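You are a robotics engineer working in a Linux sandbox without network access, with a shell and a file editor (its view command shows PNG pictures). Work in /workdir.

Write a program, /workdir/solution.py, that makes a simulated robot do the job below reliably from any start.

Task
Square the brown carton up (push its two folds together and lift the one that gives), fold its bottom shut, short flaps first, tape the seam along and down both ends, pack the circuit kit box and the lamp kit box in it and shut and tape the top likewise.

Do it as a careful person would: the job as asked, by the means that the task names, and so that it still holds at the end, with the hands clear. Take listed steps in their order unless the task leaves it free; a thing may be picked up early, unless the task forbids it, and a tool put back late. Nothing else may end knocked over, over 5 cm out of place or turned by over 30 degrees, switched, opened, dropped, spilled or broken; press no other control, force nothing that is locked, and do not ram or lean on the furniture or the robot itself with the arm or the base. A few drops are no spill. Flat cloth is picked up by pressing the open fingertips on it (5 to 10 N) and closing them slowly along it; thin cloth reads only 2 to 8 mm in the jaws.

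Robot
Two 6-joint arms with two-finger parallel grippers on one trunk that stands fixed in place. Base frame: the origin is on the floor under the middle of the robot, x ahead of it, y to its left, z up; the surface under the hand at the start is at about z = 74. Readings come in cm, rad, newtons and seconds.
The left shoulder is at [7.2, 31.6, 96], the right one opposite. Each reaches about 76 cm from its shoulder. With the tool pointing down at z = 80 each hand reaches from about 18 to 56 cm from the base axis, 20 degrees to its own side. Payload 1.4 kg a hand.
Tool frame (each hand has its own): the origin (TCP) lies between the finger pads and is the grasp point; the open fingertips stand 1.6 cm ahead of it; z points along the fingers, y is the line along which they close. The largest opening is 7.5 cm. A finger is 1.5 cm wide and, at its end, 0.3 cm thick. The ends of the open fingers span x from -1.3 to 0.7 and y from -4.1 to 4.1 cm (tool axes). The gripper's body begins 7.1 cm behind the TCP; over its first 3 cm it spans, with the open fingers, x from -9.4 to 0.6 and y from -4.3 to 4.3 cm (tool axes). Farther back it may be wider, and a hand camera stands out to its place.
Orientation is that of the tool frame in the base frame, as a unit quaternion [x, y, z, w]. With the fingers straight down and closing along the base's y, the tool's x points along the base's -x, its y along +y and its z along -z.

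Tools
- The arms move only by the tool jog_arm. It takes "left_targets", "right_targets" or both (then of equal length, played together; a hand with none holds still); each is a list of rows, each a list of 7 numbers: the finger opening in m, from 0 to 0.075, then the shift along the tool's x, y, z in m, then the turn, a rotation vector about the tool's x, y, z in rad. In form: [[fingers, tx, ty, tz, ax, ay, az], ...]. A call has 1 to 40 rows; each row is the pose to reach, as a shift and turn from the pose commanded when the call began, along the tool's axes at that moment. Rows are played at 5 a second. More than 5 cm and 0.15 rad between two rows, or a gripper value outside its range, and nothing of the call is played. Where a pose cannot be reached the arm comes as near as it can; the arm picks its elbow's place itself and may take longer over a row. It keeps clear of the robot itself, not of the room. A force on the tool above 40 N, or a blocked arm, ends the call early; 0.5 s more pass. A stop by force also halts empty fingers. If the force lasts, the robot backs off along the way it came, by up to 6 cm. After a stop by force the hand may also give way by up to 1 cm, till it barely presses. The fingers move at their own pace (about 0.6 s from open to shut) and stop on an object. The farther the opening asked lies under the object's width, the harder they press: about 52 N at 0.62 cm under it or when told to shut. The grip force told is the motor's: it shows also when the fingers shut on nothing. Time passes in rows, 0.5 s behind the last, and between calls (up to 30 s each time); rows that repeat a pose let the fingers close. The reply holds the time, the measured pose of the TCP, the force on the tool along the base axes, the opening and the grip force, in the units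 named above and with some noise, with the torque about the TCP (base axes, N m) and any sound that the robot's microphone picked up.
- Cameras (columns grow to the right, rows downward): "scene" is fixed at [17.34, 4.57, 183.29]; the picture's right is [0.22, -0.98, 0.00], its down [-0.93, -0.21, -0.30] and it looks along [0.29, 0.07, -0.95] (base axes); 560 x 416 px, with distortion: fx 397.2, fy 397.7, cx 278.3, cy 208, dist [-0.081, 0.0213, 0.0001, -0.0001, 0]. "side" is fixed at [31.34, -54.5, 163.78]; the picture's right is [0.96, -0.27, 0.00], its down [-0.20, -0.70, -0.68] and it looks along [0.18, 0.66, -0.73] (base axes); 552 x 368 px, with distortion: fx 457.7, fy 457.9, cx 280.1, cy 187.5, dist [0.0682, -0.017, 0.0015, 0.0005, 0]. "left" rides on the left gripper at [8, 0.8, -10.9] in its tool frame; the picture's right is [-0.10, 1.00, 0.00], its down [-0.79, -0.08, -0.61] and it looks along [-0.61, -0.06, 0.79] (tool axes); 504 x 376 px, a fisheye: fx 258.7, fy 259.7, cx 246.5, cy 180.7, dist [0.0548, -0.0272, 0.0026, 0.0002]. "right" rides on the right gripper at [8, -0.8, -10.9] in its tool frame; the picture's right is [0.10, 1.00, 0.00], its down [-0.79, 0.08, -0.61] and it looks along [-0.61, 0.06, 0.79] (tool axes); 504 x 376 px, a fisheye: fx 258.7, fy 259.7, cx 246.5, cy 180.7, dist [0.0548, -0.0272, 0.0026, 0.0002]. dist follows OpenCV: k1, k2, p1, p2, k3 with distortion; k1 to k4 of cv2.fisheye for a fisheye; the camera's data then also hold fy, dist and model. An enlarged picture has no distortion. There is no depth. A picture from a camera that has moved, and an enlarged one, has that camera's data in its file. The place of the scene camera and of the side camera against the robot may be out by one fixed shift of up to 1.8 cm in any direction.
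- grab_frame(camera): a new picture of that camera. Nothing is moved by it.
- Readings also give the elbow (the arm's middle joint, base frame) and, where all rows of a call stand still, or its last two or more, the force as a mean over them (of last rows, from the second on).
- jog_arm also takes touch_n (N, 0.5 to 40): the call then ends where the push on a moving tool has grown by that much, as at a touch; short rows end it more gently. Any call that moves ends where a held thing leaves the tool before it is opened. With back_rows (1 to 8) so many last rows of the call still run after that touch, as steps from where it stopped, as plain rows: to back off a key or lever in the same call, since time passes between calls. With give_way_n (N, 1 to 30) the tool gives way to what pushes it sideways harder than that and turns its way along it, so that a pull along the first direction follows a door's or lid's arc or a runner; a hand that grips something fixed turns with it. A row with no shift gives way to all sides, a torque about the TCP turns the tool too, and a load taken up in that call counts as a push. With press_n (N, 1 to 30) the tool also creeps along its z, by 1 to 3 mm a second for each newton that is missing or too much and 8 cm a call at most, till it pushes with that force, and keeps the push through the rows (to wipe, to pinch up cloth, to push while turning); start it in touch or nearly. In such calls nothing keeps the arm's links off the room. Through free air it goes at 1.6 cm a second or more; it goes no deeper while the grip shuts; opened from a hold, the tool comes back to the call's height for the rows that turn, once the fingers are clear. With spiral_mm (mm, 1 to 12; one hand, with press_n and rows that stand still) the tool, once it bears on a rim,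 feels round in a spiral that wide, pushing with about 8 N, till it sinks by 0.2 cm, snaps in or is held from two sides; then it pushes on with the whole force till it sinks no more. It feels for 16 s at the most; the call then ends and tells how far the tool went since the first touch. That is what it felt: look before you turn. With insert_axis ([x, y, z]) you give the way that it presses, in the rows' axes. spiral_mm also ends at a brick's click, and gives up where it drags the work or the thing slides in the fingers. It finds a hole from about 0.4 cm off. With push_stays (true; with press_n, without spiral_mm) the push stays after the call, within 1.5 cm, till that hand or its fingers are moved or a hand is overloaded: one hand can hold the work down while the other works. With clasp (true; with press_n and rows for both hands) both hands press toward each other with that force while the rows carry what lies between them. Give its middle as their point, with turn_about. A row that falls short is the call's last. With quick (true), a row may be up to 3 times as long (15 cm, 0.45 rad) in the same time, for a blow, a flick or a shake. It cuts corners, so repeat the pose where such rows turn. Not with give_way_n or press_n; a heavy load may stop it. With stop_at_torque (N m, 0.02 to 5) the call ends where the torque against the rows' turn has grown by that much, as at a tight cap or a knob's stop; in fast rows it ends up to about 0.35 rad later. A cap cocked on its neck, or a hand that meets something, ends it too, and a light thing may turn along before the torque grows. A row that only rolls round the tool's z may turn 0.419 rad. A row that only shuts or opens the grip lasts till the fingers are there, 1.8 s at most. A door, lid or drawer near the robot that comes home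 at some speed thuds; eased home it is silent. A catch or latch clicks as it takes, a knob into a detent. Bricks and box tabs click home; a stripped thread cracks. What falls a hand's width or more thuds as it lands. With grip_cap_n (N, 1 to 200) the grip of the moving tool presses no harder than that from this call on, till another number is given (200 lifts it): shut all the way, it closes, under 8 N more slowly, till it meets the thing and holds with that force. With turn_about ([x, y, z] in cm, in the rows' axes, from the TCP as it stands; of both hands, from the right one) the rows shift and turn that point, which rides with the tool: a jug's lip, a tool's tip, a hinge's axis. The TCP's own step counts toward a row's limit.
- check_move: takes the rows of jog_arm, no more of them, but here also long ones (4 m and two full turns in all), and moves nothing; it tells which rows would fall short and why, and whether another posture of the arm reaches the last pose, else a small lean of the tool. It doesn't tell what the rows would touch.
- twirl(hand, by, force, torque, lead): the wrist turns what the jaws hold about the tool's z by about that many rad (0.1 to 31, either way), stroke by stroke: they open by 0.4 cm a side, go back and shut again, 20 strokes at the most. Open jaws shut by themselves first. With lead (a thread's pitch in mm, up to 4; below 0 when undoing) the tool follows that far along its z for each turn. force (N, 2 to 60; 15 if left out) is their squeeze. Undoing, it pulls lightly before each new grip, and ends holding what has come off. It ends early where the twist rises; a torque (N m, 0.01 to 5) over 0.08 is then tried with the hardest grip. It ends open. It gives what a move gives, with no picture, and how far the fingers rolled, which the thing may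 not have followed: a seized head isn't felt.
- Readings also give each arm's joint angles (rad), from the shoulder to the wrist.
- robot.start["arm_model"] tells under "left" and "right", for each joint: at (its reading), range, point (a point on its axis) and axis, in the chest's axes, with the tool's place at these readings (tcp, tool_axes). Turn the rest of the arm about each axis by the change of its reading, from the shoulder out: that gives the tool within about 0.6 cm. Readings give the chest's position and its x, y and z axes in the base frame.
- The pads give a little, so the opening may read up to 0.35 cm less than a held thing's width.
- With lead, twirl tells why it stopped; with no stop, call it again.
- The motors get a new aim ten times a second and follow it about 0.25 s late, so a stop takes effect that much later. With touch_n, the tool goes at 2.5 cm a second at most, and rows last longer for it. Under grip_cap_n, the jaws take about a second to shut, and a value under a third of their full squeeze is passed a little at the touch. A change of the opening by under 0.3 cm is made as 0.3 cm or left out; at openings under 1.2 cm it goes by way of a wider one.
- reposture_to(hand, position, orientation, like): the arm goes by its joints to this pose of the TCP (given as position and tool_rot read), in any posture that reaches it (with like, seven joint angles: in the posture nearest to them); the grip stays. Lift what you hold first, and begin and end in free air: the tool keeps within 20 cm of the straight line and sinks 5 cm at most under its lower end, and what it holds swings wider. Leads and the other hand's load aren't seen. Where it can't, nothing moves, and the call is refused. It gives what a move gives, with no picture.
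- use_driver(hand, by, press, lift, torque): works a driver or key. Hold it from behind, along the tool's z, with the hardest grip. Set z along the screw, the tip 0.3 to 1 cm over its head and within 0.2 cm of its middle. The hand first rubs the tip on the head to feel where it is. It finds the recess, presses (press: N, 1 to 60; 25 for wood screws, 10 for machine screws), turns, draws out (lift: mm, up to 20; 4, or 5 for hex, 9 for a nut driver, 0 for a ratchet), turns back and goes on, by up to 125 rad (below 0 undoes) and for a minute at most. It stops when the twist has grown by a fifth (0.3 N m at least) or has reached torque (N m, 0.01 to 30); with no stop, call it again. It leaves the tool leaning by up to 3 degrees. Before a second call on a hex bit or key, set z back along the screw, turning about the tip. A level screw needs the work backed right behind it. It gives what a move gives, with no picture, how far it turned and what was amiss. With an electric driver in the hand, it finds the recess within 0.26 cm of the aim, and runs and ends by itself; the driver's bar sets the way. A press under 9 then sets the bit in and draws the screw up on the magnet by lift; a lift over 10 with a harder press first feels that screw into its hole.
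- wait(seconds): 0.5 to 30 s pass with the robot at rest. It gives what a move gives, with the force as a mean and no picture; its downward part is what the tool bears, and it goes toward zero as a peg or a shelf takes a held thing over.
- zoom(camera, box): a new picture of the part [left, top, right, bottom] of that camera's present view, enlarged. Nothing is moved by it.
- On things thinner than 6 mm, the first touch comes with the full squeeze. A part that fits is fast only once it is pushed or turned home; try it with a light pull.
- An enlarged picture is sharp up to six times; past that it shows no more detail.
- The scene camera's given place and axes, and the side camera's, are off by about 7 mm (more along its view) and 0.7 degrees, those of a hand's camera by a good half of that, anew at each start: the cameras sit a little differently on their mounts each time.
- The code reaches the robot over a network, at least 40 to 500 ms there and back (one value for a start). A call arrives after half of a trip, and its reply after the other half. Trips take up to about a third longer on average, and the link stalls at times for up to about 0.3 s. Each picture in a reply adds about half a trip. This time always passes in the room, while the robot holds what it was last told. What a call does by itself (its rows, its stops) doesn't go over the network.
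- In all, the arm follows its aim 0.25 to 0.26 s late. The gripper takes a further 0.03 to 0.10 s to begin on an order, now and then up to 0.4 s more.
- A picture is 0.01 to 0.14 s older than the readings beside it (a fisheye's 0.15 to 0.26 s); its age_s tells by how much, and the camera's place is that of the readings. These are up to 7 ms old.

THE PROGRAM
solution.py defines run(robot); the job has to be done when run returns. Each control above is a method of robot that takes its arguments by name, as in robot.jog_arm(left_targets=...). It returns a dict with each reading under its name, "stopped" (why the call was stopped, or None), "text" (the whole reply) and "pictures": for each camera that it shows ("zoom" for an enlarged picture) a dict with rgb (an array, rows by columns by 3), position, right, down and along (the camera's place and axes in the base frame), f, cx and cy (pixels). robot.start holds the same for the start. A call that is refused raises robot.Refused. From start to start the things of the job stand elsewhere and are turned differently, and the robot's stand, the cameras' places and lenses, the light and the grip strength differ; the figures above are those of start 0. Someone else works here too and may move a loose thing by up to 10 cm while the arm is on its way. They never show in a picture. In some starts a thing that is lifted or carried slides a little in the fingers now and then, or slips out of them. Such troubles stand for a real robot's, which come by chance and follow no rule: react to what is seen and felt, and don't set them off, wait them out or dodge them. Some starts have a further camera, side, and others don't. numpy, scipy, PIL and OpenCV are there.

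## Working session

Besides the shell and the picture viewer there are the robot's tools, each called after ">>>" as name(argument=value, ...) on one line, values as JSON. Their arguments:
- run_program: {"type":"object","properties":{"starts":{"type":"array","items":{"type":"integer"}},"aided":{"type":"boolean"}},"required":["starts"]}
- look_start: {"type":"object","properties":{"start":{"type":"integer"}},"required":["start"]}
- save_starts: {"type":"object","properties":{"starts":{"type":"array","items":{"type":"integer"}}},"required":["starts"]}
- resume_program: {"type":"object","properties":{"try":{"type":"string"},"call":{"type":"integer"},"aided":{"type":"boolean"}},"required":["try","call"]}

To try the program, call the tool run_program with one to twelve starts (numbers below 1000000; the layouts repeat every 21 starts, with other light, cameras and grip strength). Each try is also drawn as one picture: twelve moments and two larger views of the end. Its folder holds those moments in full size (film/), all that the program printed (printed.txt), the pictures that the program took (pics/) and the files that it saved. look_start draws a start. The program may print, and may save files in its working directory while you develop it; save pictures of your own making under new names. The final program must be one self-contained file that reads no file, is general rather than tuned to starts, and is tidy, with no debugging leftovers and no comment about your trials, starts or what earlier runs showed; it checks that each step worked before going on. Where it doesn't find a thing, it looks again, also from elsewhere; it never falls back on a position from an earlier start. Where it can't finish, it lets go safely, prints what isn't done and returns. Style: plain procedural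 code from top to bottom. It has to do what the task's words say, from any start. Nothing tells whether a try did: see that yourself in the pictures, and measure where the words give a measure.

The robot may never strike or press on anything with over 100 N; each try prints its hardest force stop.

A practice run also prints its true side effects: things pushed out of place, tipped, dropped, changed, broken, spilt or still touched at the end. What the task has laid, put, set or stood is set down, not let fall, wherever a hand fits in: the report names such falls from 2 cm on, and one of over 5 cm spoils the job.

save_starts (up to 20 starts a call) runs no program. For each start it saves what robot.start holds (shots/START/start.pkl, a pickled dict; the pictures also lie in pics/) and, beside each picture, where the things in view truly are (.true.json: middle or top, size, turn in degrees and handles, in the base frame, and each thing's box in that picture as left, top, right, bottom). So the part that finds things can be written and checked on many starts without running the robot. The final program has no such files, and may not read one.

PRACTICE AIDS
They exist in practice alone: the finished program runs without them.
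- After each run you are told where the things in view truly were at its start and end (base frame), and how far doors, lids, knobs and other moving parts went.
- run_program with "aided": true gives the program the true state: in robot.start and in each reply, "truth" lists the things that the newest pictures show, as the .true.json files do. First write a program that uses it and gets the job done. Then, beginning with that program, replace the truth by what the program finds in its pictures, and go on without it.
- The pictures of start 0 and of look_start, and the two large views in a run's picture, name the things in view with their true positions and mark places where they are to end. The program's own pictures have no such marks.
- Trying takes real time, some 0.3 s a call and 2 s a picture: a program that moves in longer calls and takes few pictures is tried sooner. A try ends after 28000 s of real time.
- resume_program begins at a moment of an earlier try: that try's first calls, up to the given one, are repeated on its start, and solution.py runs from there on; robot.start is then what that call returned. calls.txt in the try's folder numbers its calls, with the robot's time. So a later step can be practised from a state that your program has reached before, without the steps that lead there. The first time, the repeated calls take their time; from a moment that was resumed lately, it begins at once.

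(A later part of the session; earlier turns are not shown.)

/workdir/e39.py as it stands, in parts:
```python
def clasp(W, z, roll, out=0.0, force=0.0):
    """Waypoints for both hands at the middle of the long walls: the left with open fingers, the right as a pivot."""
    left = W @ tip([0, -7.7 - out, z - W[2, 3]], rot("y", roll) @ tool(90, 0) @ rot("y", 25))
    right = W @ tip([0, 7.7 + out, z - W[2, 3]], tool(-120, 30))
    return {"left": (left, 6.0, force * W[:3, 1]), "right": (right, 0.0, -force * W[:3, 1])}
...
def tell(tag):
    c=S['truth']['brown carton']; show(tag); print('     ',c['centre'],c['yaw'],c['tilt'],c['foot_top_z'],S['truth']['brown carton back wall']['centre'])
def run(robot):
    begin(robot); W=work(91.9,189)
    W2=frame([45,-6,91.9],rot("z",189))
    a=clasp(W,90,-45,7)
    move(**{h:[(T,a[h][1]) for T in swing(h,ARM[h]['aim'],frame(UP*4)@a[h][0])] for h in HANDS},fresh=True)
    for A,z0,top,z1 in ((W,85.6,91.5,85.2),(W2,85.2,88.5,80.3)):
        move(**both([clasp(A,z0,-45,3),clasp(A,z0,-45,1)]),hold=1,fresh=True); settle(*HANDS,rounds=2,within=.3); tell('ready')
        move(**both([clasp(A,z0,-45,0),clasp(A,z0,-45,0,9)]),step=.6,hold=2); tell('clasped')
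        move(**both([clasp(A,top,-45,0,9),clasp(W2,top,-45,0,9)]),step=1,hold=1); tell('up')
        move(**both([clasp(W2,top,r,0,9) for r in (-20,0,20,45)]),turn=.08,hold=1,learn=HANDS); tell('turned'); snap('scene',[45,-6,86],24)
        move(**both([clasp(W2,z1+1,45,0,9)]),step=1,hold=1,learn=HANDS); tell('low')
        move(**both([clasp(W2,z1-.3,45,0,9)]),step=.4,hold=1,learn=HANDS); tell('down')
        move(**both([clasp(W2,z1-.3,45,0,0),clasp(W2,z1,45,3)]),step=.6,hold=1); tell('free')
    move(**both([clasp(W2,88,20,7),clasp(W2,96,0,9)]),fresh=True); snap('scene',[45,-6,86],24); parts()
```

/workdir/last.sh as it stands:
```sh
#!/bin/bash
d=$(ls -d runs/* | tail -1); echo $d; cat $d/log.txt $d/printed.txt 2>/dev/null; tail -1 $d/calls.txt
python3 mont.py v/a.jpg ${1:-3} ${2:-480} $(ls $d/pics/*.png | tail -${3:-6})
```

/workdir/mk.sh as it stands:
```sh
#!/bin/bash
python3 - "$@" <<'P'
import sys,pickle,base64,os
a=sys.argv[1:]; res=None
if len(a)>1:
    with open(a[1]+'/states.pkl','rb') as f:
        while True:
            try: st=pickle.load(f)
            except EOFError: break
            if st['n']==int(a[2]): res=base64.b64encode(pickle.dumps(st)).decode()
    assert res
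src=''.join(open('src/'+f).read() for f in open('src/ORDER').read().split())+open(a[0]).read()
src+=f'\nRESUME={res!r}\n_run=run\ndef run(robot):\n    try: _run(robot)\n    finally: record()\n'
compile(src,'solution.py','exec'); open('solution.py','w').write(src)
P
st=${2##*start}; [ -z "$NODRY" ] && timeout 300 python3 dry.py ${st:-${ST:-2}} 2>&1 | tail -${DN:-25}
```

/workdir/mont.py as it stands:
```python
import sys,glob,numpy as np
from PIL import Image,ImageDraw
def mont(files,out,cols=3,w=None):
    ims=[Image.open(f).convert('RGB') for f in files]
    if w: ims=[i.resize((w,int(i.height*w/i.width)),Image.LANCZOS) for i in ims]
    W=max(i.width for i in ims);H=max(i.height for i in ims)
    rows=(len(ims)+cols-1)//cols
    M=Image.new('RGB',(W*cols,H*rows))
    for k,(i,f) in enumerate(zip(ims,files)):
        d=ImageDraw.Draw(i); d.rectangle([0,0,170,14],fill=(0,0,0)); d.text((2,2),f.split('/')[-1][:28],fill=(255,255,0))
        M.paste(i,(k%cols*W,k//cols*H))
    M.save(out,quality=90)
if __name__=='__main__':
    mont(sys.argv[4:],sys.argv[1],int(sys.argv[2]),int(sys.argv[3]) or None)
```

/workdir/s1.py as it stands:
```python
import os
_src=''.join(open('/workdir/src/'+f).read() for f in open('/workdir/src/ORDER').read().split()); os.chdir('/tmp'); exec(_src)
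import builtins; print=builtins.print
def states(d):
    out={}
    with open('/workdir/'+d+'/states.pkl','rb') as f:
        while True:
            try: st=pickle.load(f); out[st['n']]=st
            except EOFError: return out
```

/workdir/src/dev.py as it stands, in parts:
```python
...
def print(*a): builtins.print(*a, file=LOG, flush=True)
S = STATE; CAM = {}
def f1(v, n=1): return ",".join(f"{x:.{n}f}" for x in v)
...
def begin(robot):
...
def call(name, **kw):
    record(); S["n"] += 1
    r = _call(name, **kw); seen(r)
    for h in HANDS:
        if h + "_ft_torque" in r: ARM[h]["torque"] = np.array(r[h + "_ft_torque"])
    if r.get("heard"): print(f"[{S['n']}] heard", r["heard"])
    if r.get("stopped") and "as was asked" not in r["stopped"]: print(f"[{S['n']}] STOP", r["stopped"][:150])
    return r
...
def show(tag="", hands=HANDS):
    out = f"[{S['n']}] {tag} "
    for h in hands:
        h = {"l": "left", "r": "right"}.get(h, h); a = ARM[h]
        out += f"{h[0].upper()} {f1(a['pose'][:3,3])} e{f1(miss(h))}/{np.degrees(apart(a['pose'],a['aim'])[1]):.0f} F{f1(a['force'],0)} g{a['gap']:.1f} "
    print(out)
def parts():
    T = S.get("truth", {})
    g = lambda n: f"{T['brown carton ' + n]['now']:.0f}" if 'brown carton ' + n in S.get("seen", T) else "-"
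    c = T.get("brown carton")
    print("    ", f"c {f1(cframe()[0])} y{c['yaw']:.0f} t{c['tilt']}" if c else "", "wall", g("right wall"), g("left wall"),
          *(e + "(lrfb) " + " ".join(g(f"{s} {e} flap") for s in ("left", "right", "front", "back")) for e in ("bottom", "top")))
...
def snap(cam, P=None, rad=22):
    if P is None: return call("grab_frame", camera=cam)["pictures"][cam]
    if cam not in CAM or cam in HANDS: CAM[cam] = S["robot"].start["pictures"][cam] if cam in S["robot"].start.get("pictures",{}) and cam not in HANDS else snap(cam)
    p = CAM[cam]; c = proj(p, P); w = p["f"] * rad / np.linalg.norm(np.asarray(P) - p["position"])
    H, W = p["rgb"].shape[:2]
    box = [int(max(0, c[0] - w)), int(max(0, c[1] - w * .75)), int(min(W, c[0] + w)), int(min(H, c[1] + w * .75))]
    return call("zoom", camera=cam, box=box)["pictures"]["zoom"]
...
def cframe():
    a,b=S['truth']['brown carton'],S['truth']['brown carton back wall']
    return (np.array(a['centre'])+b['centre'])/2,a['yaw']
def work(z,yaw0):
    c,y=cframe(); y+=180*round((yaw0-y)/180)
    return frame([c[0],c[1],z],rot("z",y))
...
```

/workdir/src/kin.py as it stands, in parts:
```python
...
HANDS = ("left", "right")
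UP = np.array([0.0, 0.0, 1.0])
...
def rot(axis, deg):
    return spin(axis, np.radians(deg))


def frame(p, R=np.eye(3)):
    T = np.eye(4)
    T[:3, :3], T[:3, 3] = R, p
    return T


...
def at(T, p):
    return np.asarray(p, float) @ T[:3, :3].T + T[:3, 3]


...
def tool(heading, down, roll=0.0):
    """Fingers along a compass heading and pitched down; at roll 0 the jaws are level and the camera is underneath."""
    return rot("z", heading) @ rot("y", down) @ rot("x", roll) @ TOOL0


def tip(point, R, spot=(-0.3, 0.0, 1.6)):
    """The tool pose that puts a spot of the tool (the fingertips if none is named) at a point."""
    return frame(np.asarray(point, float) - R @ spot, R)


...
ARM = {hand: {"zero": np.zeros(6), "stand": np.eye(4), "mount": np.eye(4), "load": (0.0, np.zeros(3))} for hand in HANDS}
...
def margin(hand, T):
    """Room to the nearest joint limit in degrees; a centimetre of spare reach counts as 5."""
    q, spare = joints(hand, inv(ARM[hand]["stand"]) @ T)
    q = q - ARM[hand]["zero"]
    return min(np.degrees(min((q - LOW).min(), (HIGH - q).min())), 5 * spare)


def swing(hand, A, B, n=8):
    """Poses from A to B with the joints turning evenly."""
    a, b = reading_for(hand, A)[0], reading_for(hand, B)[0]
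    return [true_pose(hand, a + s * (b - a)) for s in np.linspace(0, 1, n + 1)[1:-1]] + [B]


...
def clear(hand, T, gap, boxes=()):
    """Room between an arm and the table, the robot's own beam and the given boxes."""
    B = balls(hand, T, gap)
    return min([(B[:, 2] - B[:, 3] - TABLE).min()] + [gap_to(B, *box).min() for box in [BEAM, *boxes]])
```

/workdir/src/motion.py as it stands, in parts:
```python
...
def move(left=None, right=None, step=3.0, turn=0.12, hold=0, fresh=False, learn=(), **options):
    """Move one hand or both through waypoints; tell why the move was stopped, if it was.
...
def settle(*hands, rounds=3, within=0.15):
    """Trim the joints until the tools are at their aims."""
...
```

View /workdir/v/a.jpg

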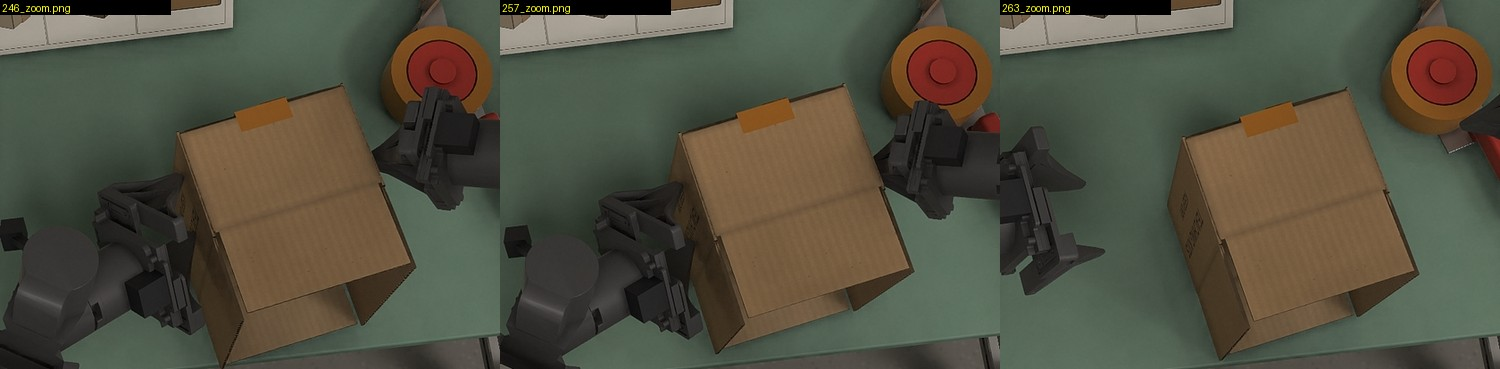

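```bash
cd /workdir && python3 - <<'E'
s=open('e39.py').read()
s=s.replace(",0,9)",",0,F)").replace("W2=frame","F=20; W2=frame").replace("tell('up')","tell('up'); call('wait',seconds=3); tell('waited')").replace("clasp(W2,96,0,F)","clasp(W2,96,0,9)").replace("; snap('scene',[45,-6,86],24)\n","\n")
open('e39.py','w').write(s)
E
./mk.sh e39.py runs/052_start2 186
```

```text
dry ok, calls to 205
```

>>> resume_program(try="runs/052_start2", call=186, aided=true)

```text
start 2: the program ran to its end; ended at 431 s after 21 calls; force stops 0; side effects: none; picture: runs/059_start2/film.png
truly, at the start (base frame, cm): brown carton middle [48.0, 4.7, 74.2], turned -104.0 degrees; circuit kit box middle [49.1, 32.3, 77.2], turned 18.0 degrees; brown carton inside top [43.6, 5.8, 81.8], turned -104.0 degrees; lamp kit box middle [45.8, 46.6, 77.2], turned -130.0 degrees; red tape gun middle [54.0, -29.7, 76.9], turned 16.0 degrees; brown carton right bottom flap middle [35.2, -11.1, 74.4], turned to -0.0 degrees (shut 90.0, open 0.0); brown carton right wall middle [43.4, -13.2, 74.4], turned to 2.0 degrees (shut 90.0, open 0.0); brown carton back bottom flap middle [35.7, -7.6, 75.1], turned to 0.0 degrees (shut 90.0, open 0.0); brown carton back wall middle [44.3, -9.8, 75.1], turned to 178.0 degrees (shut 90.0, open 0.0); brown carton back top flap middle [52.9, -12.0, 75.1], turned to 0.0 degrees (shut 90.0, open 0.0); scrap tray middle [56.5, -63.0, 75.5], turned -90.0 degrees
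truly, at the end (base frame, cm): brown carton middle [48.5, 1.9, 79.2], turned 7.0 degrees; circuit kit box middle [49.1, 32.3, 77.2], turned 18.0 degrees; brown carton inside top [49.4, -5.8, 74.8], turned 7.0 degrees; lamp kit box middle [45.8, 46.6, 77.2], turned -130.0 degrees; brown carton back top flap middle [50.7, -13.2, 88.2], turned to 1.2 degrees (shut 90.0, open 0.0); brown carton front top flap middle [48.5, 1.8, 88.1], turned to 1.2 degrees (shut 90.0, open 0.0); brown carton left top flap middle [38.5, -7.0, 87.8], turned to 0.9 degrees (shut 90.0, open 0.0); brown carton back wall middle [50.7, -13.3, 79.3], turned to 91.5 degrees (shut 90.0, open 0.0); red tape gun middle [54.0, -29.9, 76.9], turned 17.0 degrees; brown carton left wall middle [38.5, -7.0, 79.3], turned to 88.5 degrees (shut 90.0, open 0.0); brown carton right top flap middle [60.7, -4.4, 87.8], turned to -0.0 degrees (shut 90.0, open 0.0); brown carton back bottom flap middle [50.2, -9.6, 74.2], turned to 89.8 degrees (shut 90.0, open 0.0); brown carton front bottom flap middle [49.0, -1.9, 74.2], turned to 90.3 degrees (shut 90.0, open 0.0); brown carton left bottom flap middle [42.3, -6.5, 74.6], turned to 90.0 degrees (shut 90.0, open 0.0); brown carton right wall middle [60.7, -4.4, 79.3], turned to 88.5 degrees (shut 90.0, open 0.0); brown carton right bottom flap middle [56.9, -5.0, 74.6], turned to 90.0 degrees (shut 90.0, open 0.0)
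truly, parts that move: brown carton right bottom flap turns from 90 (shut) to 0 (open) degrees: -0 at the start, -0 to 90 on the way, 90 at the end; brown carton right wall turns from 90 (shut) to 0 (open) degrees: 2 at the start, 2 to 88.5 on the way, 88.5 at the end; brown carton back bottom flap turns from 90 (shut) to 0 (open) degrees: 0 at the start, 0 to 89.9 on the way, 89.8 at the end; brown carton back wall turns from 90 (shut) to 0 (open) degrees: 178 at the start, 91.5 to 178 on the way, 91.5 at the end; brown carton back top flap turns from 90 (shut) to 0 (open) degrees: 0 at the start, 0 to 2.2 on the way, 1.2 at the end; brown carton front bottom flap turns from 90 (shut) to 0 (open) degrees: 90.3 at the start, 89.9 to 90.3 on the way, 90.3 at the end; brown carton left bottom flap turns from 90 (shut) to 0 (open) degrees: 90 at the start, 89.7 to 90 on the way, 90 at the end; brown carton left wall turns from 90 (shut) to 0 (open) degrees: 88.5 at the start, 88.5 to 88.5 on the way, 88.5 at the end
```

```bash
cd /workdir && ./last.sh 1 500 1 2>&1 | grep -v '^ *File\|^    [a-zW~]\|^ *$'
```

```text
runs/059_start2
[189] ready L 42.3,0.9,86.0 e0.2,-0.1,0.1/0 F-6,1,2 g6.0 R 44.8,-19.2,86.1 e-0.1,-0.0,-0.1/0 F5,-0,-1 g0.0 
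      [42.4, -1.6, 86.6] -169.0 90 [81.6, 91.7] [45.1, -16.7, 86.6]
[190] clasped L 42.1,-0.2,86.0 e-0.1,-0.2,0.1/1 F-9,19,2 g6.0 R 44.8,-18.1,86.3 e0.1,0.1,0.2/1 F3,-18,-3 g0.0 
      [42.4, -1.6, 86.6] -168.0 90 [81.6, 91.7] [45.1, -16.8, 86.7]
[191] up L 43.7,3.0,91.9 e-0.1,-0.2,0.1/1 F-12,16,-0 g6.0 R 45.3,-15.0,91.9 e-0.4,0.0,-0.2/1 F5,-19,-1 g0.0 
      [43.0, 1.3, 90.4] -168.0 91 [78.5, 102.4] [45.2, -13.9, 90.5]
[192] waited L 43.6,3.0,91.9 e-0.2,-0.2,0.1/0 F-13,16,0 g6.0 R 45.4,-15.0,92.0 e-0.2,0.1,-0.1/1 F5,-19,-1 g0.0 
      [42.9, 1.4, 90.4] -169.0 90 [78.4, 102.3] [45.4, -13.8, 90.6]
[193] turned L 43.4,3.3,91.0 e0.1,0.2,-0.8/3 F0,17,1 g6.0 R 45.6,-14.5,92.4 e-0.0,0.6,0.3/2 F-0,-15,0 g0.0 
      [44.3, 1.5, 85.3] 88.0 85 [74.3, 96.4] [45.8, -13.7, 87.1]
[194] low L 43.4,3.2,86.8 e0.1,0.1,0.3/1 F-1,19,3 g6.0 R 46.0,-14.5,87.5 e0.4,0.6,0.8/3 F2,-20,4 g0.0 
      [43.4, 1.9, 85.4] -79.0 91 [74.4, 96.4] [46.4, -13.1, 85.3]
[195] down L 43.7,3.0,86.6 e0.4,-0.2,1.4/4 F-9,26,11 g6.0 R 46.7,-14.5,86.5 e1.0,0.5,1.0/3 F3,-24,13 g0.0 
      [43.7, 1.7, 85.3] -77.0 91 [74.4, 96.3] [47.2, -13.3, 85.3]
[196] free L 43.3,6.3,85.8 e0.5,0.2,0.3/2 F2,-3,-4 g6.0 R 46.0,-18.3,85.0 e-0.2,-0.3,-0.8/4 F-5,1,0 g0.0 
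      [43.7, 1.8, 85.4] -78.0 91 [74.4, 96.4] [47.0, -13.3, 85.3]
[198] ready L 43.6,4.2,85.6 e-0.0,0.0,0.1/0 F-1,1,1 g6.0 R 45.9,-16.1,85.6 e0.1,-0.1,-0.1/1 F5,-1,-2 g0.0 
      [43.7, 1.8, 85.4] -78.0 91 [74.4, 96.4] [47.0, -13.3, 85.3]
[199] clasped L 43.1,3.0,85.7 e-0.7,-0.2,0.2/3 F-2,22,0 g6.0 R 45.7,-14.7,85.8 e0.0,0.3,0.1/1 F2,-22,0 g0.0 
      [44.5, 1.8, 85.4] -80.0 91 [74.4, 96.4] [47.2, -13.4, 85.5]
[200] up L 42.9,2.9,88.3 e-0.9,-0.3,-0.5/3 F-8,17,-6 g6.0 R 46.5,-14.6,89.5 e0.9,0.5,0.5/3 F6,-18,-2 g0.0 
      [42.9, 1.3, 86.1] 24.0 85 [74.3, 98.0] [47.4, -13.3, 87.8]
[201] waited L 42.9,2.9,88.4 e-1.0,-0.3,-0.4/3 F-6,17,-6 g6.0 R 46.5,-14.5,89.5 e0.9,0.5,0.5/3 F8,-19,-2 g0.0 
      [42.8, 1.3, 86.2] 24.0 85 [74.3, 98.0] [47.4, -13.2, 87.9]
[202] turned L 42.9,2.3,89.2 e-0.3,-0.8,0.4/4 F-5,23,7 g6.0 R 45.6,-15.3,88.3 e-0.1,-0.2,-0.7/3 F6,-21,-3 g0.0 
      [45.3, 1.1, 85.3] 7.0 89 [74.0, 96.7] [47.3, -14.1, 85.8]
[203] low L 46.6,2.5,88.3 e3.4,-0.7,6.7/19 F-2,21,12 g5.9 R 46.7,-15.9,82.2 e1.0,-0.8,0.3/3 F4,-21,5 g0.0 
      [49.9, 1.0, 82.9] 8.0 90 [74.1, 91.7] [52.3, -14.2, 82.9]
[204] down L 47.1,2.4,86.7 e3.8,-0.7,6.4/19 F7,25,26 g5.8 R 45.8,-16.1,80.5 e0.1,-1.1,-0.0/0 F2,-20,5 g0.0 
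      [50.8, 0.6, 82.2] 4.0 90 [74.1, 90.3] [52.3, -14.7, 82.2]
[205] free L 40.6,5.3,76.9 e-2.2,-0.7,-3.7/11 F2,-2,-2 g6.0 R 44.8,-18.3,81.1 e-1.4,-0.3,0.3/6 F-2,1,-1 g0.0 
      [48.5, 1.9, 79.2] 7.0 90 [74.2, 84.3] [50.7, -13.3, 79.3]
     c 49.6,-5.7,79.2 y7 t90 wall 88 88 bottom(lrfb) 90 90 90 90 top(lrfb) 1 -0 1 1
207 430.4 s zoom
```

```bash
cd /workdir && cat > e39.py <<'E'
def clasp(W, s, z, out=0.0, force=0.0):
    """Waypoints for both hands with shut fingertips on the long walls."""
    return {hand: (W @ tip([s, k * (7.7 + out), z - W[2, 3]], tool(-115 * k, 25)), 0.0, -k * force * W[:3, 1]) for hand, k in zip(HANDS, (-1, 1))}
def both(ways):
    return {hand: [way[hand] for way in ways] for hand in HANDS}
def tell(tag):
    T=S['truth']; c=T['brown carton']; m=cframe()[0]; v=[np.array(T['brown carton '+n]['centre'])-m for n in ('left wall','right wall') if 'brown carton '+n in S['seen']]
    show(tag); print('     ',f1(m),c['yaw'],c['tilt'],c['foot_top_z'],[round(np.degrees(np.arctan2(d[2],d[0]))) for d in v])
def run(robot):
    begin(robot); W=work(91.9,189); F=14; z0=83.2
    a=clasp(W,1,90,7)
    move(**{h:[(T,0) for T in swing(h,ARM[h]['aim'],frame(UP*4)@a[h][0])] for h in HANDS},fresh=True)
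    move(**both([clasp(W,1,z0,3),clasp(W,1,z0,1)]),hold=1,fresh=True); settle(*HANDS,rounds=2,within=.3); tell('ready')
    move(**both([clasp(W,1,z0,0),clasp(W,1,z0,0,F)]),step=.6,hold=2); tell('clasped')
    for s,z in ((1,85),(1,87),(0,88.5),(-2,89.3),(-4,90.3),(-4,90.3),(-4,90.3)):
        move(**both([clasp(W,s,z,0,F)]),step=.5,hold=1); tell('up')
    snap('scene',[45,-6,86],24)
    for z in (87,85,83.5,82.6):
        move(**both([clasp(W,-2,z,0,F)]),step=.5,hold=1); tell('low')
    move(**both([clasp(W,-2,82.6,0,0),clasp(W,-2,83,3)]),step=.6,hold=1); tell('free')
    move(**both([clasp(W,0,88,7),clasp(W,0,96,9)]),fresh=True); snap('scene',[45,-6,86],24); parts()
E
./mk.sh e39.py runs/052_start2 186
```

```text
dry ok, calls to 204
```

>>> resume_program(try="runs/052_start2", call=186, aided=true)

```text
start 2: the program ran to its end; ended at 404 s after 19 calls; force stops 0; side effects: none; picture: runs/060_start2/film.png
truly, at the start (base frame, cm): brown carton middle [48.0, 4.7, 74.2], turned -104.0 degrees; circuit kit box middle [49.1, 32.3, 77.2], turned 18.0 degrees; brown carton inside top [43.6, 5.8, 81.8], turned -104.0 degrees; lamp kit box middle [45.8, 46.6, 77.2], turned -130.0 degrees; red tape gun middle [54.0, -29.7, 76.9], turned 16.0 degrees; brown carton right bottom flap middle [35.2, -11.1, 74.4], turned to -0.0 degrees (shut 90.0, open 0.0); brown carton right wall middle [43.4, -13.2, 74.4], turned to 2.0 degrees (shut 90.0, open 0.0); brown carton back bottom flap middle [35.7, -7.6, 75.1], turned to 0.0 degrees (shut 90.0, open 0.0); brown carton back wall middle [44.3, -9.8, 75.1], turned to 178.0 degrees (shut 90.0, open 0.0); brown carton back top flap middle [52.9, -12.0, 75.1], turned to 0.0 degrees (shut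 90.0, open 0.0); scrap tray middle [56.5, -63.0, 75.5], turned -90.0 degrees
truly, at the end (base frame, cm): brown carton middle [44.7, -1.2, 86.6], turned -172.0 degrees; circuit kit box middle [49.1, 32.3, 77.2], turned 18.0 degrees; brown carton inside top [45.8, -8.8, 91.1], turned -172.0 degrees; lamp kit box middle [45.8, 46.6, 77.2], turned -130.0 degrees; brown carton back wall middle [46.5, -16.5, 86.6], turned to 91.5 degrees (shut 90.0, open 0.0); brown carton back bottom flap middle [45.9, -12.7, 91.7], turned to 89.8 degrees (shut 90.0, open 0.0); brown carton front bottom flap middle [45.3, -5.0, 91.7], turned to 90.0 degrees (shut 90.0, open 0.0); brown carton right bottom flap middle [38.3, -9.9, 91.3], turned to 89.7 degrees (shut 90.0, open 0.0); brown carton back top flap middle [46.5, -16.4, 77.8], turned to 0.8 degrees (shut 90.0, open 0.0); brown carton left bottom flap middle [52.9, -7.8, 91.3], turned to 89.7 degrees (shut 90.0, open 0.0); brown carton right wall middle [34.5, -10.4, 86.6], turned to 88.5 degrees (shut 90.0, open 0.0); brown carton front top flap middle [44.7, -1.2, 77.8], turned to 0.1 degrees (shut 90.0, open 0.0); red tape gun middle [54.0, -29.9, 76.9], turned 17.0 degrees; brown carton left wall middle [56.7, -7.3, 86.6], turned to 88.5 degrees (shut 90.0, open 0.0); brown carton right top flap middle [34.5, -10.4, 78.2], turned to 0.0 degrees (shut 90.0, open 0.0); brown carton left top flap middle [56.7, -7.3, 78.2], turned to 0.0 degrees (shut 90.0, open 0.0)
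truly, parts that move: brown carton right bottom flap turns from 90 (shut) to 0 (open) degrees: -0 at the start, -0 to 90 on the way, 89.7 at the end; brown carton right wall turns from 90 (shut) to 0 (open) degrees: 2 at the start, 2 to 88.5 on the way, 88.5 at the end; brown carton back bottom flap turns from 90 (shut) to 0 (open) degrees: 0 at the start, 0 to 89.9 on the way, 89.8 at the end; brown carton back wall turns from 90 (shut) to 0 (open) degrees: 178 at the start, 91.5 to 178 on the way, 91.5 at the end; brown carton back top flap turns from 90 (shut) to 0 (open) degrees: 0 at the start, 0 to 1 on the way, 0.8 at the end; brown carton front bottom flap turns from 90 (shut) to 0 (open) degrees: 90.3 at the start, 90 to 90.3 on the way, 90 at the end; brown carton left bottom flap turns from 90 (shut) to 0 (open) degrees: 90 at the start, 89.7 to 90 on the way, 89.7 at the end; brown carton left wall turns from 90 (shut) to 0 (open) degrees: 88.5 at the start, 88.5 to 88.5 on the way, 88.5 at the end
```

```bash
cd /workdir && ./last.sh 2 500 2 2>&1 | grep -v '^ *File\|^    [a-zW~]\|^ *$'
```

```text
runs/060_start2
[189] ready L 40.2,0.5,83.6 e-0.0,0.0,0.0/1 F-2,3,3 g0.0 R 44.1,-19.5,83.7 e0.0,-0.0,0.1/1 F5,-1,-2 g0.0 
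      43.8,-9.2,86.6 -169.0 90 [81.6, 91.7] [0, 180]
[190] clasped L 40.4,-0.6,83.7 e0.0,-0.1,0.1/0 F-4,15,-1 g0.0 R 44.0,-18.4,83.8 e0.1,0.0,0.2/1 F6,-14,-2 g0.0 
      43.8,-9.1,86.6 -169.0 90 [81.6, 91.7] [0, 180]
[191] up L 40.3,-0.6,85.1 e-0.1,-0.1,-0.3/1 F-4,12,-6 g0.0 R 43.9,-18.3,85.4 e0.1,0.1,0.0/1 F3,-11,-4 g0.0 
      43.9,-9.0,87.7 -169.0 90 [81.5, 93.8] [-6, 174]
[192] up L 40.3,-0.6,87.0 e-0.1,-0.1,-0.4/1 F-6,13,-5 g0.0 R 44.3,-18.2,87.6 e0.4,0.2,0.1/2 F5,-13,-3 g0.0 
      43.0,-9.2,86.8 -168.0 89 [81.6, 91.7] [0, 180]
[193] up L 41.7,-0.2,88.7 e0.3,0.1,-0.2/2 F-4,11,-6 g0.0 R 44.8,-18.0,88.9 e-0.0,0.2,0.0/1 F3,-11,-3 g0.0 
      43.5,-9.0,87.5 -172.0 90 [81.6, 93.5] [-5, 175]
[194] up L 44.0,0.3,90.0 e0.7,0.3,0.3/3 F-7,14,-1 g0.0 R 46.7,-17.6,90.1 e-0.1,0.3,0.4/1 F-5,-11,-0 g0.0 
      45.5,-8.5,88.8 -173.0 91 [81.5, 96.2] [-13, 167]
[195] up L 46.1,0.8,90.9 e0.8,0.3,0.2/3 F-8,15,0 g0.0 R 48.4,-17.1,91.2 e-0.4,0.4,0.4/0 F-5,-11,-0 g0.0 
      47.2,-8.2,89.7 -175.0 90 [81.0, 98.3] [-22, 159]
[196] up L 46.1,0.8,90.9 e0.8,0.3,0.2/3 F-8,14,-0 g0.0 R 48.4,-17.1,91.1 e-0.4,0.4,0.4/0 F-4,-12,1 g0.0 
      47.2,-8.2,89.7 -175.0 90 [81.0, 98.3] [-21, 159]
[197] up L 46.1,0.8,90.9 e0.8,0.3,0.2/3 F-7,14,-0 g0.0 R 48.4,-17.1,91.1 e-0.4,0.4,0.4/0 F-3,-12,1 g0.0 
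      47.3,-8.2,89.7 -175.0 90 [81.0, 98.3] [-22, 159]
[199] low L 43.7,0.3,87.5 e0.4,0.3,0.1/1 F-0,13,4 g0.0 R 46.7,-17.5,87.9 e-0.1,0.3,0.5/0 F2,-12,3 g0.0 
      45.6,-8.5,86.8 -172.0 89 [81.6, 91.7] [0, 180]
[200] low L 44.0,0.1,86.0 e0.7,-0.0,0.6/2 F-2,15,5 g0.0 R 46.9,-17.7,85.8 e0.0,0.1,0.4/1 F2,-13,2 g0.0 
      45.6,-8.8,86.6 -172.0 90 [81.6, 91.7] [0, 180]
[201] low L 44.1,0.0,84.6 e0.8,-0.0,0.7/2 F0,14,6 g0.0 R 46.8,-17.8,84.2 e0.0,0.1,0.3/1 F1,-12,2 g0.0 
      45.6,-8.8,86.6 -172.0 90 [81.6, 91.7] [0, 180]
[202] low L 44.1,0.0,83.7 e0.8,-0.0,0.7/2 F-0,14,6 g0.0 R 46.8,-17.8,83.4 e0.0,0.1,0.4/1 F0,-14,3 g0.0 
      45.6,-8.8,86.6 -172.0 90 [81.6, 91.7] [0, 180]
[203] free L 43.0,3.0,83.1 e0.2,-0.0,-0.3/1 F3,-2,-3 g0.0 R 47.7,-21.1,83.7 e0.3,-0.3,0.3/2 F-6,3,1 g0.0 
      45.6,-8.8,86.6 -172.0 90 [81.6, 91.7] [0, 180]
     c 45.6,-8.8,86.6 y-172 t90 wall 88 88 bottom(lrfb) 90 90 90 90 top(lrfb) 0 0 0 1
205 404.0 s zoom
```

View /workdir/v/a.jpg

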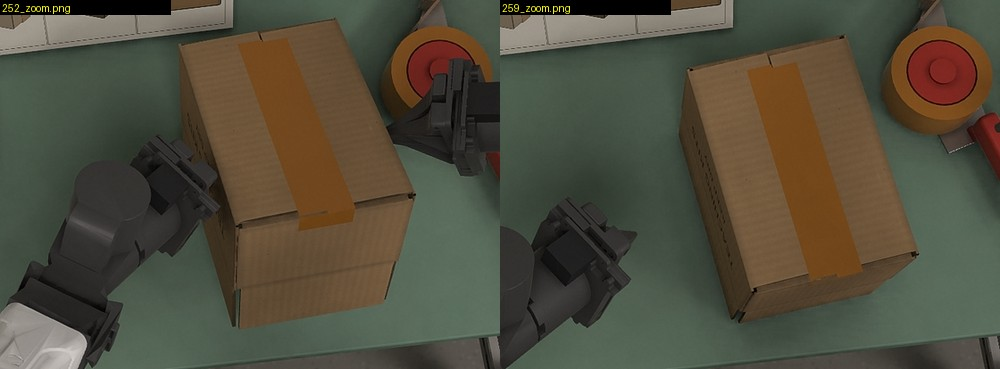

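```bash
cd /workdir && cat > e39.py <<'E'
def clasp(W, s, z, out=0.0, force=0.0,hd=115,p=25,roll=0,g=0):
    return {hand: (W @ tip([s, k * (7.7 + out), z - W[2, 3]], tool(-hd * k, p,roll*k)), g, -k * force * W[:3, 1]) for hand, k in zip(HANDS, (-1, 1))}
def both(ways):
    return {hand: [way[hand] for way in ways] for hand in HANDS}
def tell(tag):
    T=S['truth']; a,b=T['brown carton'],T['brown carton back wall']; L,R=ARM['left'],ARM['right']
    print(S['n'],tag,'tips',f1([at(x['pose'],[-.3,0,1.6])[2] for x in (L,R)]),'walls',a['centre'][2],b['centre'][2],'span %.1f'%np.diff(a['foot_top_z'])[0],'F',f1(L['force'],0),f1(R['force'],0))
def run(robot):
    begin(robot); z0=88.5
    for F,k in ((14,dict(hd=115,p=25)),(14,dict(hd=115,p=25)),(14,dict(hd=100,p=8)),(14,dict(hd=135,p=35)),(14,dict(hd=115,p=25,g=5))):
        W=work(91.9,189); print(F,k)
        move(**both([clasp(W,0,z0,3,**k),clasp(W,0,z0,1,**k)]),hold=1,fresh=True); settle(*HANDS,rounds=1,within=.3)
        move(**both([clasp(W,0,z0,0,**k),clasp(W,0,z0,0,F,**k)]),step=.6,hold=2); tell('clasped')
        for dz in (1.5,3,4.5):
            move(**both([clasp(W,0,z0+dz,0,F,**k)]),step=.5,hold=1); tell('up')
        move(**both([clasp(W,0,z0+1.5,0,F,**k)]),step=.5,hold=1); tell('down')
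        for f in (9,6,3):
            move(**both([clasp(W,0,z0+1.5,0,f,**k)]),step=.5,hold=3); tell(f'f{f}')
        move(**both([clasp(W,0,z0,0,0,**k),clasp(W,0,z0,3,**k)]),step=.6)
E
./mk.sh e39.py runs/060_start2 189
```

```text
!! [209] right margin -29.3 clear 5.8 [ -10.   54.   77.  104.   76. -147.]
!! row too long 210 right 2.7 0.15
!! [210] right margin -21.1 clear 5.8 [  -7.   51.   82.   94.   78. -139.]
!! [211] right margin -18.5 clear 5.8 [  -6.   50.   83.   91.   78. -136.]
!! [212] right margin -15.7 clear 6.2 [  -6.   48.   85.   89.   79. -133.]
!! [213] right margin -15.7 clear 7.7 [  -6.   47.   84.   91.   79. -133.]
!! [214] right margin -15.7 clear 9.2 [  -6.   45.   83.   94.   79. -133.]
!! [215] right margin -15.7 clear 7.3 [  -6.   47.   84.   91.   79. -133.]
!! [216] right margin -15.7 clear 7.3 [  -6.   47.   84.   91.   79. -133.]
!! [217] right margin -15.7 clear 7.3 [  -6.   47.   84.   91.   79. -133.]
!! [218] right margin -15.7 clear 7.3 [  -6.   47.   84.   91.   79. -133.]
!! [219] right margin -29.3 clear 5.8 [ -10.   54.   77.  104.   76. -147.]
!! [220] right margin -4.0 clear 6.6 [  -9.   44.   89.   78.   76. -121.]
!! row too long 221 right 1.1 0.24
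dry ok, calls to 240
```

>>> resume_program(try="runs/060_start2", call=189, aided=true)

```text
start 2: the program crashed; ended at 417 s after 23 calls; force stops 0; side effects: none; picture: runs/061_start2/film.png
truly, at the start (base frame, cm): brown carton middle [48.0, 4.7, 74.2], turned -104.0 degrees; circuit kit box middle [49.1, 32.3, 77.2], turned 18.0 degrees; brown carton inside top [43.6, 5.8, 81.8], turned -104.0 degrees; lamp kit box middle [45.8, 46.6, 77.2], turned -130.0 degrees; red tape gun middle [54.0, -29.7, 76.9], turned 16.0 degrees; brown carton right bottom flap middle [35.2, -11.1, 74.4], turned to -0.0 degrees (shut 90.0, open 0.0); brown carton right wall middle [43.4, -13.2, 74.4], turned to 2.0 degrees (shut 90.0, open 0.0); brown carton back bottom flap middle [35.7, -7.6, 75.1], turned to 0.0 degrees (shut 90.0, open 0.0); brown carton back wall middle [44.3, -9.8, 75.1], turned to 178.0 degrees (shut 90.0, open 0.0); brown carton back top flap middle [52.9, -12.0, 75.1], turned to 0.0 degrees (shut 90.0, open 0.0); scrap tray middle [56.5, -63.0, 75.5], turned -90.0 degrees
truly, at the end (base frame, cm): brown carton middle [42.9, -1.3, 86.6], turned -171.0 degrees; circuit kit box middle [49.1, 32.3, 77.2], turned 18.0 degrees; brown carton inside top [44.0, -8.9, 91.1], turned -171.0 degrees; lamp kit box middle [45.8, 46.6, 77.2], turned -130.0 degrees; brown carton back wall middle [44.9, -16.5, 86.6], turned to 91.5 degrees (shut 90.0, open 0.0); brown carton back bottom flap middle [44.3, -12.7, 91.7], turned to 89.7 degrees (shut 90.0, open 0.0); brown carton front bottom flap middle [43.5, -5.1, 91.7], turned to 90.0 degrees (shut 90.0, open 0.0); brown carton front top flap middle [42.9, -1.3, 77.8], turned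 to 1.0 degrees (shut 90.0, open 0.0); brown carton back top flap middle [44.9, -16.5, 77.8], turned to 0.1 degrees (shut 90.0, open 0.0); brown carton right bottom flap middle [36.6, -10.1, 91.3], turned to 89.7 degrees (shut 90.0, open 0.0); brown carton right wall middle [32.8, -10.6, 86.6], turned to 88.5 degrees (shut 90.0, open 0.0); brown carton left bottom flap middle [51.1, -7.7, 91.3], turned to 89.7 degrees (shut 90.0, open 0.0); brown carton right top flap middle [32.8, -10.6, 78.2], turned to 0.0 degrees (shut 90.0, open 0.0); red tape gun middle [54.0, -29.9, 76.9], turned 17.0 degrees; brown carton left top flap middle [54.9, -7.2, 78.2], turned to 0.0 degrees (shut 90.0, open 0.0); carton leaflet middle [76.5, 13.9, 87.3], turned -89.0 degrees
truly, parts that move: brown carton right bottom flap turns from 90 (shut) to 0 (open) degrees: -0 at the start, -0 to 90 on the way, 89.7 at the end; brown carton right wall turns from 90 (shut) to 0 (open) degrees: 2 at the start, 2 to 88.5 on the way, 88.5 at the end; brown carton back bottom flap turns from 90 (shut) to 0 (open) degrees: 0 at the start, 0 to 89.9 on the way, 89.7 at the end; brown carton back wall turns from 90 (shut) to 0 (open) degrees: 178 at the start, 91.5 to 178 on the way, 91.5 at the end; brown carton back top flap turns from 90 (shut) to 0 (open) degrees: 0 at the start, 0 to 1 on the way, 0.1 at the end; brown carton front bottom flap turns from 90 (shut) to 0 (open) degrees: 90.3 at the start, 90 to 90.3 on the way, 90 at the end; brown carton left bottom flap turns from 90 (shut) to 0 (open) degrees: 90 at the start, 89.7 to 90 on the way, 89.7 at the end; brown carton front top flap turns from 90 (shut) to 0 (open) degrees: -0.4 at the start, -0.4 to 5.6 on the way, 1 at the end
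Traceback (most recent call last):
  File "solution.py", line 567, in run
    try: _run(robot)
         ~~~~^^^^^^^
  File "solution.py", line 555, in run
    move(**both([clasp(W,0,z0,3,**k),clasp(W,0,z0,1,**k)]),hold=1,fresh=True); settle(*HANDS,rounds=1,within=.3)
    ~~~~^^^^^^^^^^^^^^^^^^^^^^^^^^^^^^^^^^^^^^^^^^^^^^^^^^^^^^^^^^^^^^^^^^^^^
  File "solution.py", line 289, in move
    return play(path, options)
  File "solution.py", line 387, in play
    return _play(path, options)
  File "solution.py", line 300, in play
    stopped = call("jog_arm", **targets, **options)["stopped"]
              ~~~~^^^^^^^^^^^^^^^^^^^^^^^^^^^^^^^^^
  File "solution.py", line 374, in call
    r = _call(name, **kw); seen(r)
  File "solution.py", line 220, in call
    return note(getattr(STATE["robot"], name)(**arguments))
                ~~~~~~~~~~~~~~~~~~~~~~~~~~~~~^^^^^^^^^^^^^
Refused: row 4 steps farther than a row can; nothing moved
```

```bash
cd /workdir && cat $(ls -d runs/* | tail -1)/log.txt | grep -v '^!!'
```

```text
14 {'hd': 115, 'p': 25}
192 clasped tips 88.2,88.5 walls 86.6 86.7 span 10.1 F -7,17,0 2,-13,-3
193 up tips 89.3,90.0 walls 86.6 86.9 span 10.1 F -2,12,-4 3,-12,-4
194 up tips 90.9,91.5 walls 86.6 86.9 span 10.1 F -4,12,-6 4,-11,-3
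195 up tips 92.2,92.9 walls 87.2 88.2 span 10.3 F -5,11,-6 3,-11,-3
196 down tips 91.6,90.2 walls 86.6 86.6 span 10.1 F -3,15,8 3,-15,2
197 f9 tips 90.4,90.0 walls 86.6 86.6 span 10.1 F -1,8,0 -1,-7,0
198 f6 tips 90.1,89.9 walls 86.6 86.6 span 10.1 F 1,4,0 -3,-2,-1
199 f3 tips 90.0,89.9 walls 86.6 86.6 span 10.1 F 1,2,0 -4,-1,-0
14 {'hd': 115, 'p': 25}
203 clasped tips 88.3,88.5 walls 86.6 86.6 span 10.1 F -3,14,1 3,-14,-2
204 up tips 89.3,89.9 walls 86.6 87.0 span 10.1 F -3,13,-5 4,-13,-4
205 up tips 90.8,91.4 walls 86.6 87.0 span 10.1 F -3,13,-5 3,-11,-3
206 up tips 92.1,92.9 walls 87.1 88.2 span 10.4 F -3,12,-5 2,-10,-3
207 down tips 91.5,91.2 walls 86.6 86.6 span 10.1 F -3,17,10 -1,-18,12
208 f9 tips 91.3,91.1 walls 86.6 86.6 span 10.1 F -4,15,6 2,-16,10
209 f6 tips 90.0,90.3 walls 86.6 86.6 span 10.1 F -1,7,1 -2,-6,0
210 f3 tips 89.7,90.2 walls 86.6 86.6 span 10.1 F 1,3,2 -2,-3,-1
14 {'hd': 100, 'p': 8}
```

```bash
cd /workdir && cat > /tmp/t.py <<'E'
exec(open('/workdir/s1.py').read())
def L(W,k,phi,tau,z):
    return W@tip([0,k*7.7,z],rot("y",phi)@tool(-90*k,0)@rot("y",tau))
for c,hd in (((43,-10),187),((50,-8),187)):
  W=frame([*c,0],rot("z",hd)); print(c,hd)
  for h,k in zip(HANDS,(-1,1)):
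    for tau in (10,20,30):
      print('  ',h,tau,' '.join(f"{phi}:{min(min(margin(h,L(W,k,phi,tau,z)),5*clear(h,L(W,k,phi,tau,z),0)) for z in (80,86,91)):.0f}" for phi in range(-90,91,15)))
E
python3 /tmp/t.py
```

```text
(43, -10) 187
   left 10 -90:4 -75:9 -60:2 -45:-4 -30:-9 -15:-11 0:-11 15:-9 30:-5 45:-0 60:-9 75:-16 90:-23
   left 20 -90:4 -75:6 -60:8 -45:5 -30:3 -15:2 0:2 15:4 30:7 45:10 60:-3 75:-16 90:-26
   left 30 -90:-73 -75:5 -60:12 -45:14 -30:14 -15:15 0:15 15:17 30:18 45:20 60:3 75:-13 90:-26
   right 10 -90:-73 -75:-69 -60:-63 -45:-48 -30:-37 -15:-28 0:-27 15:-39 30:-53 45:-56 60:-35 75:-14 90:-29
   right 20 -90:-73 -75:-67 -60:-61 -45:-54 -30:-30 -15:-14 0:-4 15:-9 30:-14 45:-18 60:-19 75:-10 90:-25
   right 30 -90:-74 -75:-66 -60:-58 -45:-50 -30:-27 -15:-7 0:10 15:8 30:6 45:7 60:10 75:3 90:-33
(50, -8) 187
   left 10 -90:8 -75:9 -60:2 -45:-4 -30:-9 -15:-11 0:-11 15:-9 30:-5 45:1 60:4 75:-4 90:-10
   left 20 -90:-1 -75:3 -60:8 -45:5 -30:3 -15:2 0:2 15:4 30:7 45:10 60:9 75:-4 90:-14
   left 30 -90:-74 -75:-36 -60:-15 -45:2 -30:14 -15:15 0:15 15:17 30:18 45:20 60:14 75:-3 90:-16
   right 10 -90:-74 -75:-69 -60:-63 -45:-58 -30:-53 -15:-48 0:-33 15:-28 30:-39 45:-51 60:-59 75:-34 90:-44
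   right 20 -90:-74 -75:-66 -60:-59 -45:-51 -30:-43 -15:-34 0:-7 15:1 30:-2 45:-2 60:2 75:8 90:-10
   right 30 -90:-75 -75:-67 -60:-57 -45:-47 -30:-38 -15:-28 0:4 15:14 30:14 45:15 60:17 75:12 90:-16
```

```bash
cd /workdir && cat > e39.py <<'E'
def clasp(W, s, z, out=0.0, force=0.0,pl=30,pr=15,tl=30,tr=32,g=0):
    return {hand: (W @ tip([s, k * (7.7 + out), z - W[2, 3]], rot("y",p)@tool(-90 * k, t),(.6,0,1.6)), g, -k * force * W[:3, 1]) for hand, k,p,t in zip(HANDS, (-1, 1),(pl,pr),(tl,tr))}
def both(ways):
    return {hand: [way[hand] for way in ways] for hand in HANDS}
def tell(tag):
    T=S['truth']; a,b=T['brown carton'],T['brown carton back wall']; L,R=ARM['left'],ARM['right']
    print(S['n'],tag,'tips',f1([at(x['pose'],[-.3,0,1.6])[2] for x in (L,R)]),'walls',a['centre'][2],b['centre'][2],'span %.1f'%np.diff(a['foot_top_z'])[0],'F',f1(L['force'],0),f1(R['force'],0))
def run(robot):
    begin(robot); z0=87.5
    for F,k in ((14,dict()),(14,dict(g=2.5)),(24,dict())):
        W=work(91.9,189); print(F,k)
        a=clasp(W,0,z0,3,**k); move(**{h:[(T,a[h][1]) for T in swing(h,ARM[h]['aim'],a[h][0],4)] for h in HANDS},fresh=True)
        move(**both([clasp(W,0,z0,1,**k)]),hold=1,fresh=True); settle(*HANDS,rounds=1,within=.3)
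        move(**both([clasp(W,0,z0,0,**k),clasp(W,0,z0,0,F,**k)]),step=.6,hold=2); tell('clasped')
        for dz in (1.5,3):
            move(**both([clasp(W,0,z0+dz,0,F,**k)]),step=.5,hold=1); tell('up')
        move(**both([clasp(W,0,z0+1.5,0,F,**k)]),step=.5,hold=1); tell('down')
        for f in (9,6,3):
            move(**both([clasp(W,0,z0+1.5,0,f,**k)]),step=.5,hold=3); tell(f'f{f}')
        move(**both([clasp(W,0,z0,0,0,**k),clasp(W,0,z0,3,**k)]),step=.6)
E
./mk.sh e39.py runs/060_start2 189
```

```text
!! [195] right margin 4.2 clear 13.6 [   1.   28.   98.   59.   59. -113.]
!! [196] right margin 4.2 clear 13.6 [   1.   28.   98.   59.   59. -113.]
!! [197] right margin 4.2 clear 13.6 [   1.   28.   98.   59.   59. -113.]
!! [198] right margin -4.4 clear 12.1 [  -4.   32.   95.   65.   58. -122.]
!! [199] right margin -4.4 clear 12.1 [  -4.   32.   95.   65.   58. -122.]
!! [200] right margin 1.3 clear 12.1 [  -1.   30.   98.   59.   59. -116.]
!! [201] right margin 2.7 clear 12.1 [  -0.   30.   99.   57.   59. -115.]
!! [202] right margin 4.2 clear 12.5 [   1.   29.   99.   56.   59. -113.]
!! [203] right margin 4.2 clear 14.0 [   1.   27.   98.   59.   59. -113.]
!! [204] right margin 4.2 clear 13.6 [   1.   28.   98.   59.   59. -113.]
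!! [205] right margin 4.2 clear 13.6 [   1.   28.   98.   59.   59. -113.]
!! [206] right margin 4.2 clear 13.6 [   1.   28.   98.   59.   59. -113.]
!! [207] right margin 4.2 clear 13.6 [   1.   28.   98.   59.   59. -113.]
!! [208] right margin -4.4 clear 12.1 [  -4.   32.   95.   65.   58. -122.]
!! [209] right margin -4.4 clear 12.1 [  -4.   32.   95.   65.   58. -122.]
!! [210] right margin 1.3 clear 12.1 [  -1.   30.   98.   59.   59. -116.]
!! [211] right margin 2.7 clear 12.1 [  -0.   30.   99.   57.   59. -115.]
!! [212] right margin 4.2 clear 12.5 [   1.   29.   99.   56.   59. -113.]
!! [213] right margin 4.2 clear 14.0 [   1.   27.   98.   59.   59. -113.]
!! [214] right margin 4.2 clear 13.6 [   1.   28.   98.   59.   59. -113.]
!! [215] right margin 4.2 clear 13.6 [   1.   28.   98.   59.   59. -113.]
!! [216] right margin 4.2 clear 13.6 [   1.   28.   98.   59.   59. -113.]
!! [217] right margin 4.2 clear 13.6 [   1.   28.   98.   59.   59. -113.]
!! [218] right margin -4.4 clear 12.1 [  -4.   32.   95.   65.   58. -122.]
dry ok, calls to 219
```

>>> resume_program(try="runs/060_start2", call=189, aided=true)

```text
start 2: the program ran to its end; ended at 435 s after 33 calls; force stops 0; side effects: none; picture: runs/062_start2/film.png
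truly, at the start (base frame, cm): brown carton middle [48.0, 4.7, 74.2], turned -104.0 degrees; circuit kit box middle [49.1, 32.3, 77.2], turned 18.0 degrees; brown carton inside top [43.6, 5.8, 81.8], turned -104.0 degrees; lamp kit box middle [45.8, 46.6, 77.2], turned -130.0 degrees; red tape gun middle [54.0, -29.7, 76.9], turned 16.0 degrees; brown carton right bottom flap middle [35.2, -11.1, 74.4], turned to -0.0 degrees (shut 90.0, open 0.0); brown carton right wall middle [43.4, -13.2, 74.4], turned to 2.0 degrees (shut 90.0, open 0.0); brown carton back bottom flap middle [35.7, -7.6, 75.1], turned to 0.0 degrees (shut 90.0, open 0.0); brown carton back wall middle [44.3, -9.8, 75.1], turned to 178.0 degrees (shut 90.0, open 0.0); brown carton back top flap middle [52.9, -12.0, 75.1], turned to 0.0 degrees (shut 90.0, open 0.0); scrap tray middle [56.5, -63.0, 75.5], turned -90.0 degrees
truly, at the end (base frame, cm): brown carton middle [42.2, -0.8, 86.6], turned -167.0 degrees; circuit kit box middle [49.1, 32.3, 77.2], turned 18.0 degrees; brown carton inside top [43.9, -8.3, 91.1], turned -167.0 degrees; lamp kit box middle [45.8, 46.6, 77.2], turned -130.0 degrees; brown carton back wall middle [45.4, -15.8, 86.6], turned to 91.5 degrees (shut 90.0, open 0.0); brown carton back bottom flap middle [44.5, -12.1, 91.7], turned to 89.6 degrees (shut 90.0, open 0.0); brown carton front bottom flap middle [43.0, -4.5, 91.7], turned to 89.9 degrees (shut 90.0, open 0.0); brown carton front top flap middle [42.2, -0.8, 77.8], turned to -0.0 degrees (shut 90.0, open 0.0); brown carton back top flap middle [45.4, -15.8, 77.8], turned to 0.8 degrees (shut 90.0, open 0.0); brown carton right bottom flap middle [36.6, -10.1, 91.3], turned to 89.7 degrees (shut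 90.0, open 0.0); brown carton right wall middle [32.9, -10.9, 86.6], turned to 88.5 degrees (shut 90.0, open 0.0); brown carton left bottom flap middle [50.9, -6.5, 91.3], turned to 89.7 degrees (shut 90.0, open 0.0); brown carton left wall middle [54.6, -5.7, 86.6], turned to 88.5 degrees (shut 90.0, open 0.0); brown carton right top flap middle [32.9, -10.9, 78.2], turned to 0.0 degrees (shut 90.0, open 0.0); red tape gun middle [54.0, -29.9, 76.9], turned 17.0 degrees; brown carton left top flap middle [54.6, -5.7, 78.2], turned to 0.0 degrees (shut 90.0, open 0.0)
truly, parts that move: brown carton right bottom flap turns from 90 (shut) to 0 (open) degrees: -0 at the start, -0 to 90 on the way, 89.7 at the end; brown carton right wall turns from 90 (shut) to 0 (open) degrees: 2 at the start, 2 to 88.5 on the way, 88.5 at the end; brown carton back bottom flap turns from 90 (shut) to 0 (open) degrees: 0 at the start, 0 to 89.9 on the way, 89.6 at the end; brown carton back wall turns from 90 (shut) to 0 (open) degrees: 178 at the start, 91.5 to 178 on the way, 91.5 at the end; brown carton back top flap turns from 90 (shut) to 0 (open) degrees: 0 at the start, 0 to 1 on the way, 0.8 at the end; brown carton front bottom flap turns from 90 (shut) to 0 (open) degrees: 90.3 at the start, 89.9 to 90.3 on the way, 89.9 at the end; brown carton left bottom flap turns from 90 (shut) to 0 (open) degrees: 90 at the start, 89.7 to 90 on the way, 89.7 at the end; brown carton front top flap turns from 90 (shut) to 0 (open) degrees: -0.4 at the start, -0.4 to -0 on the way, -0 at the end
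```

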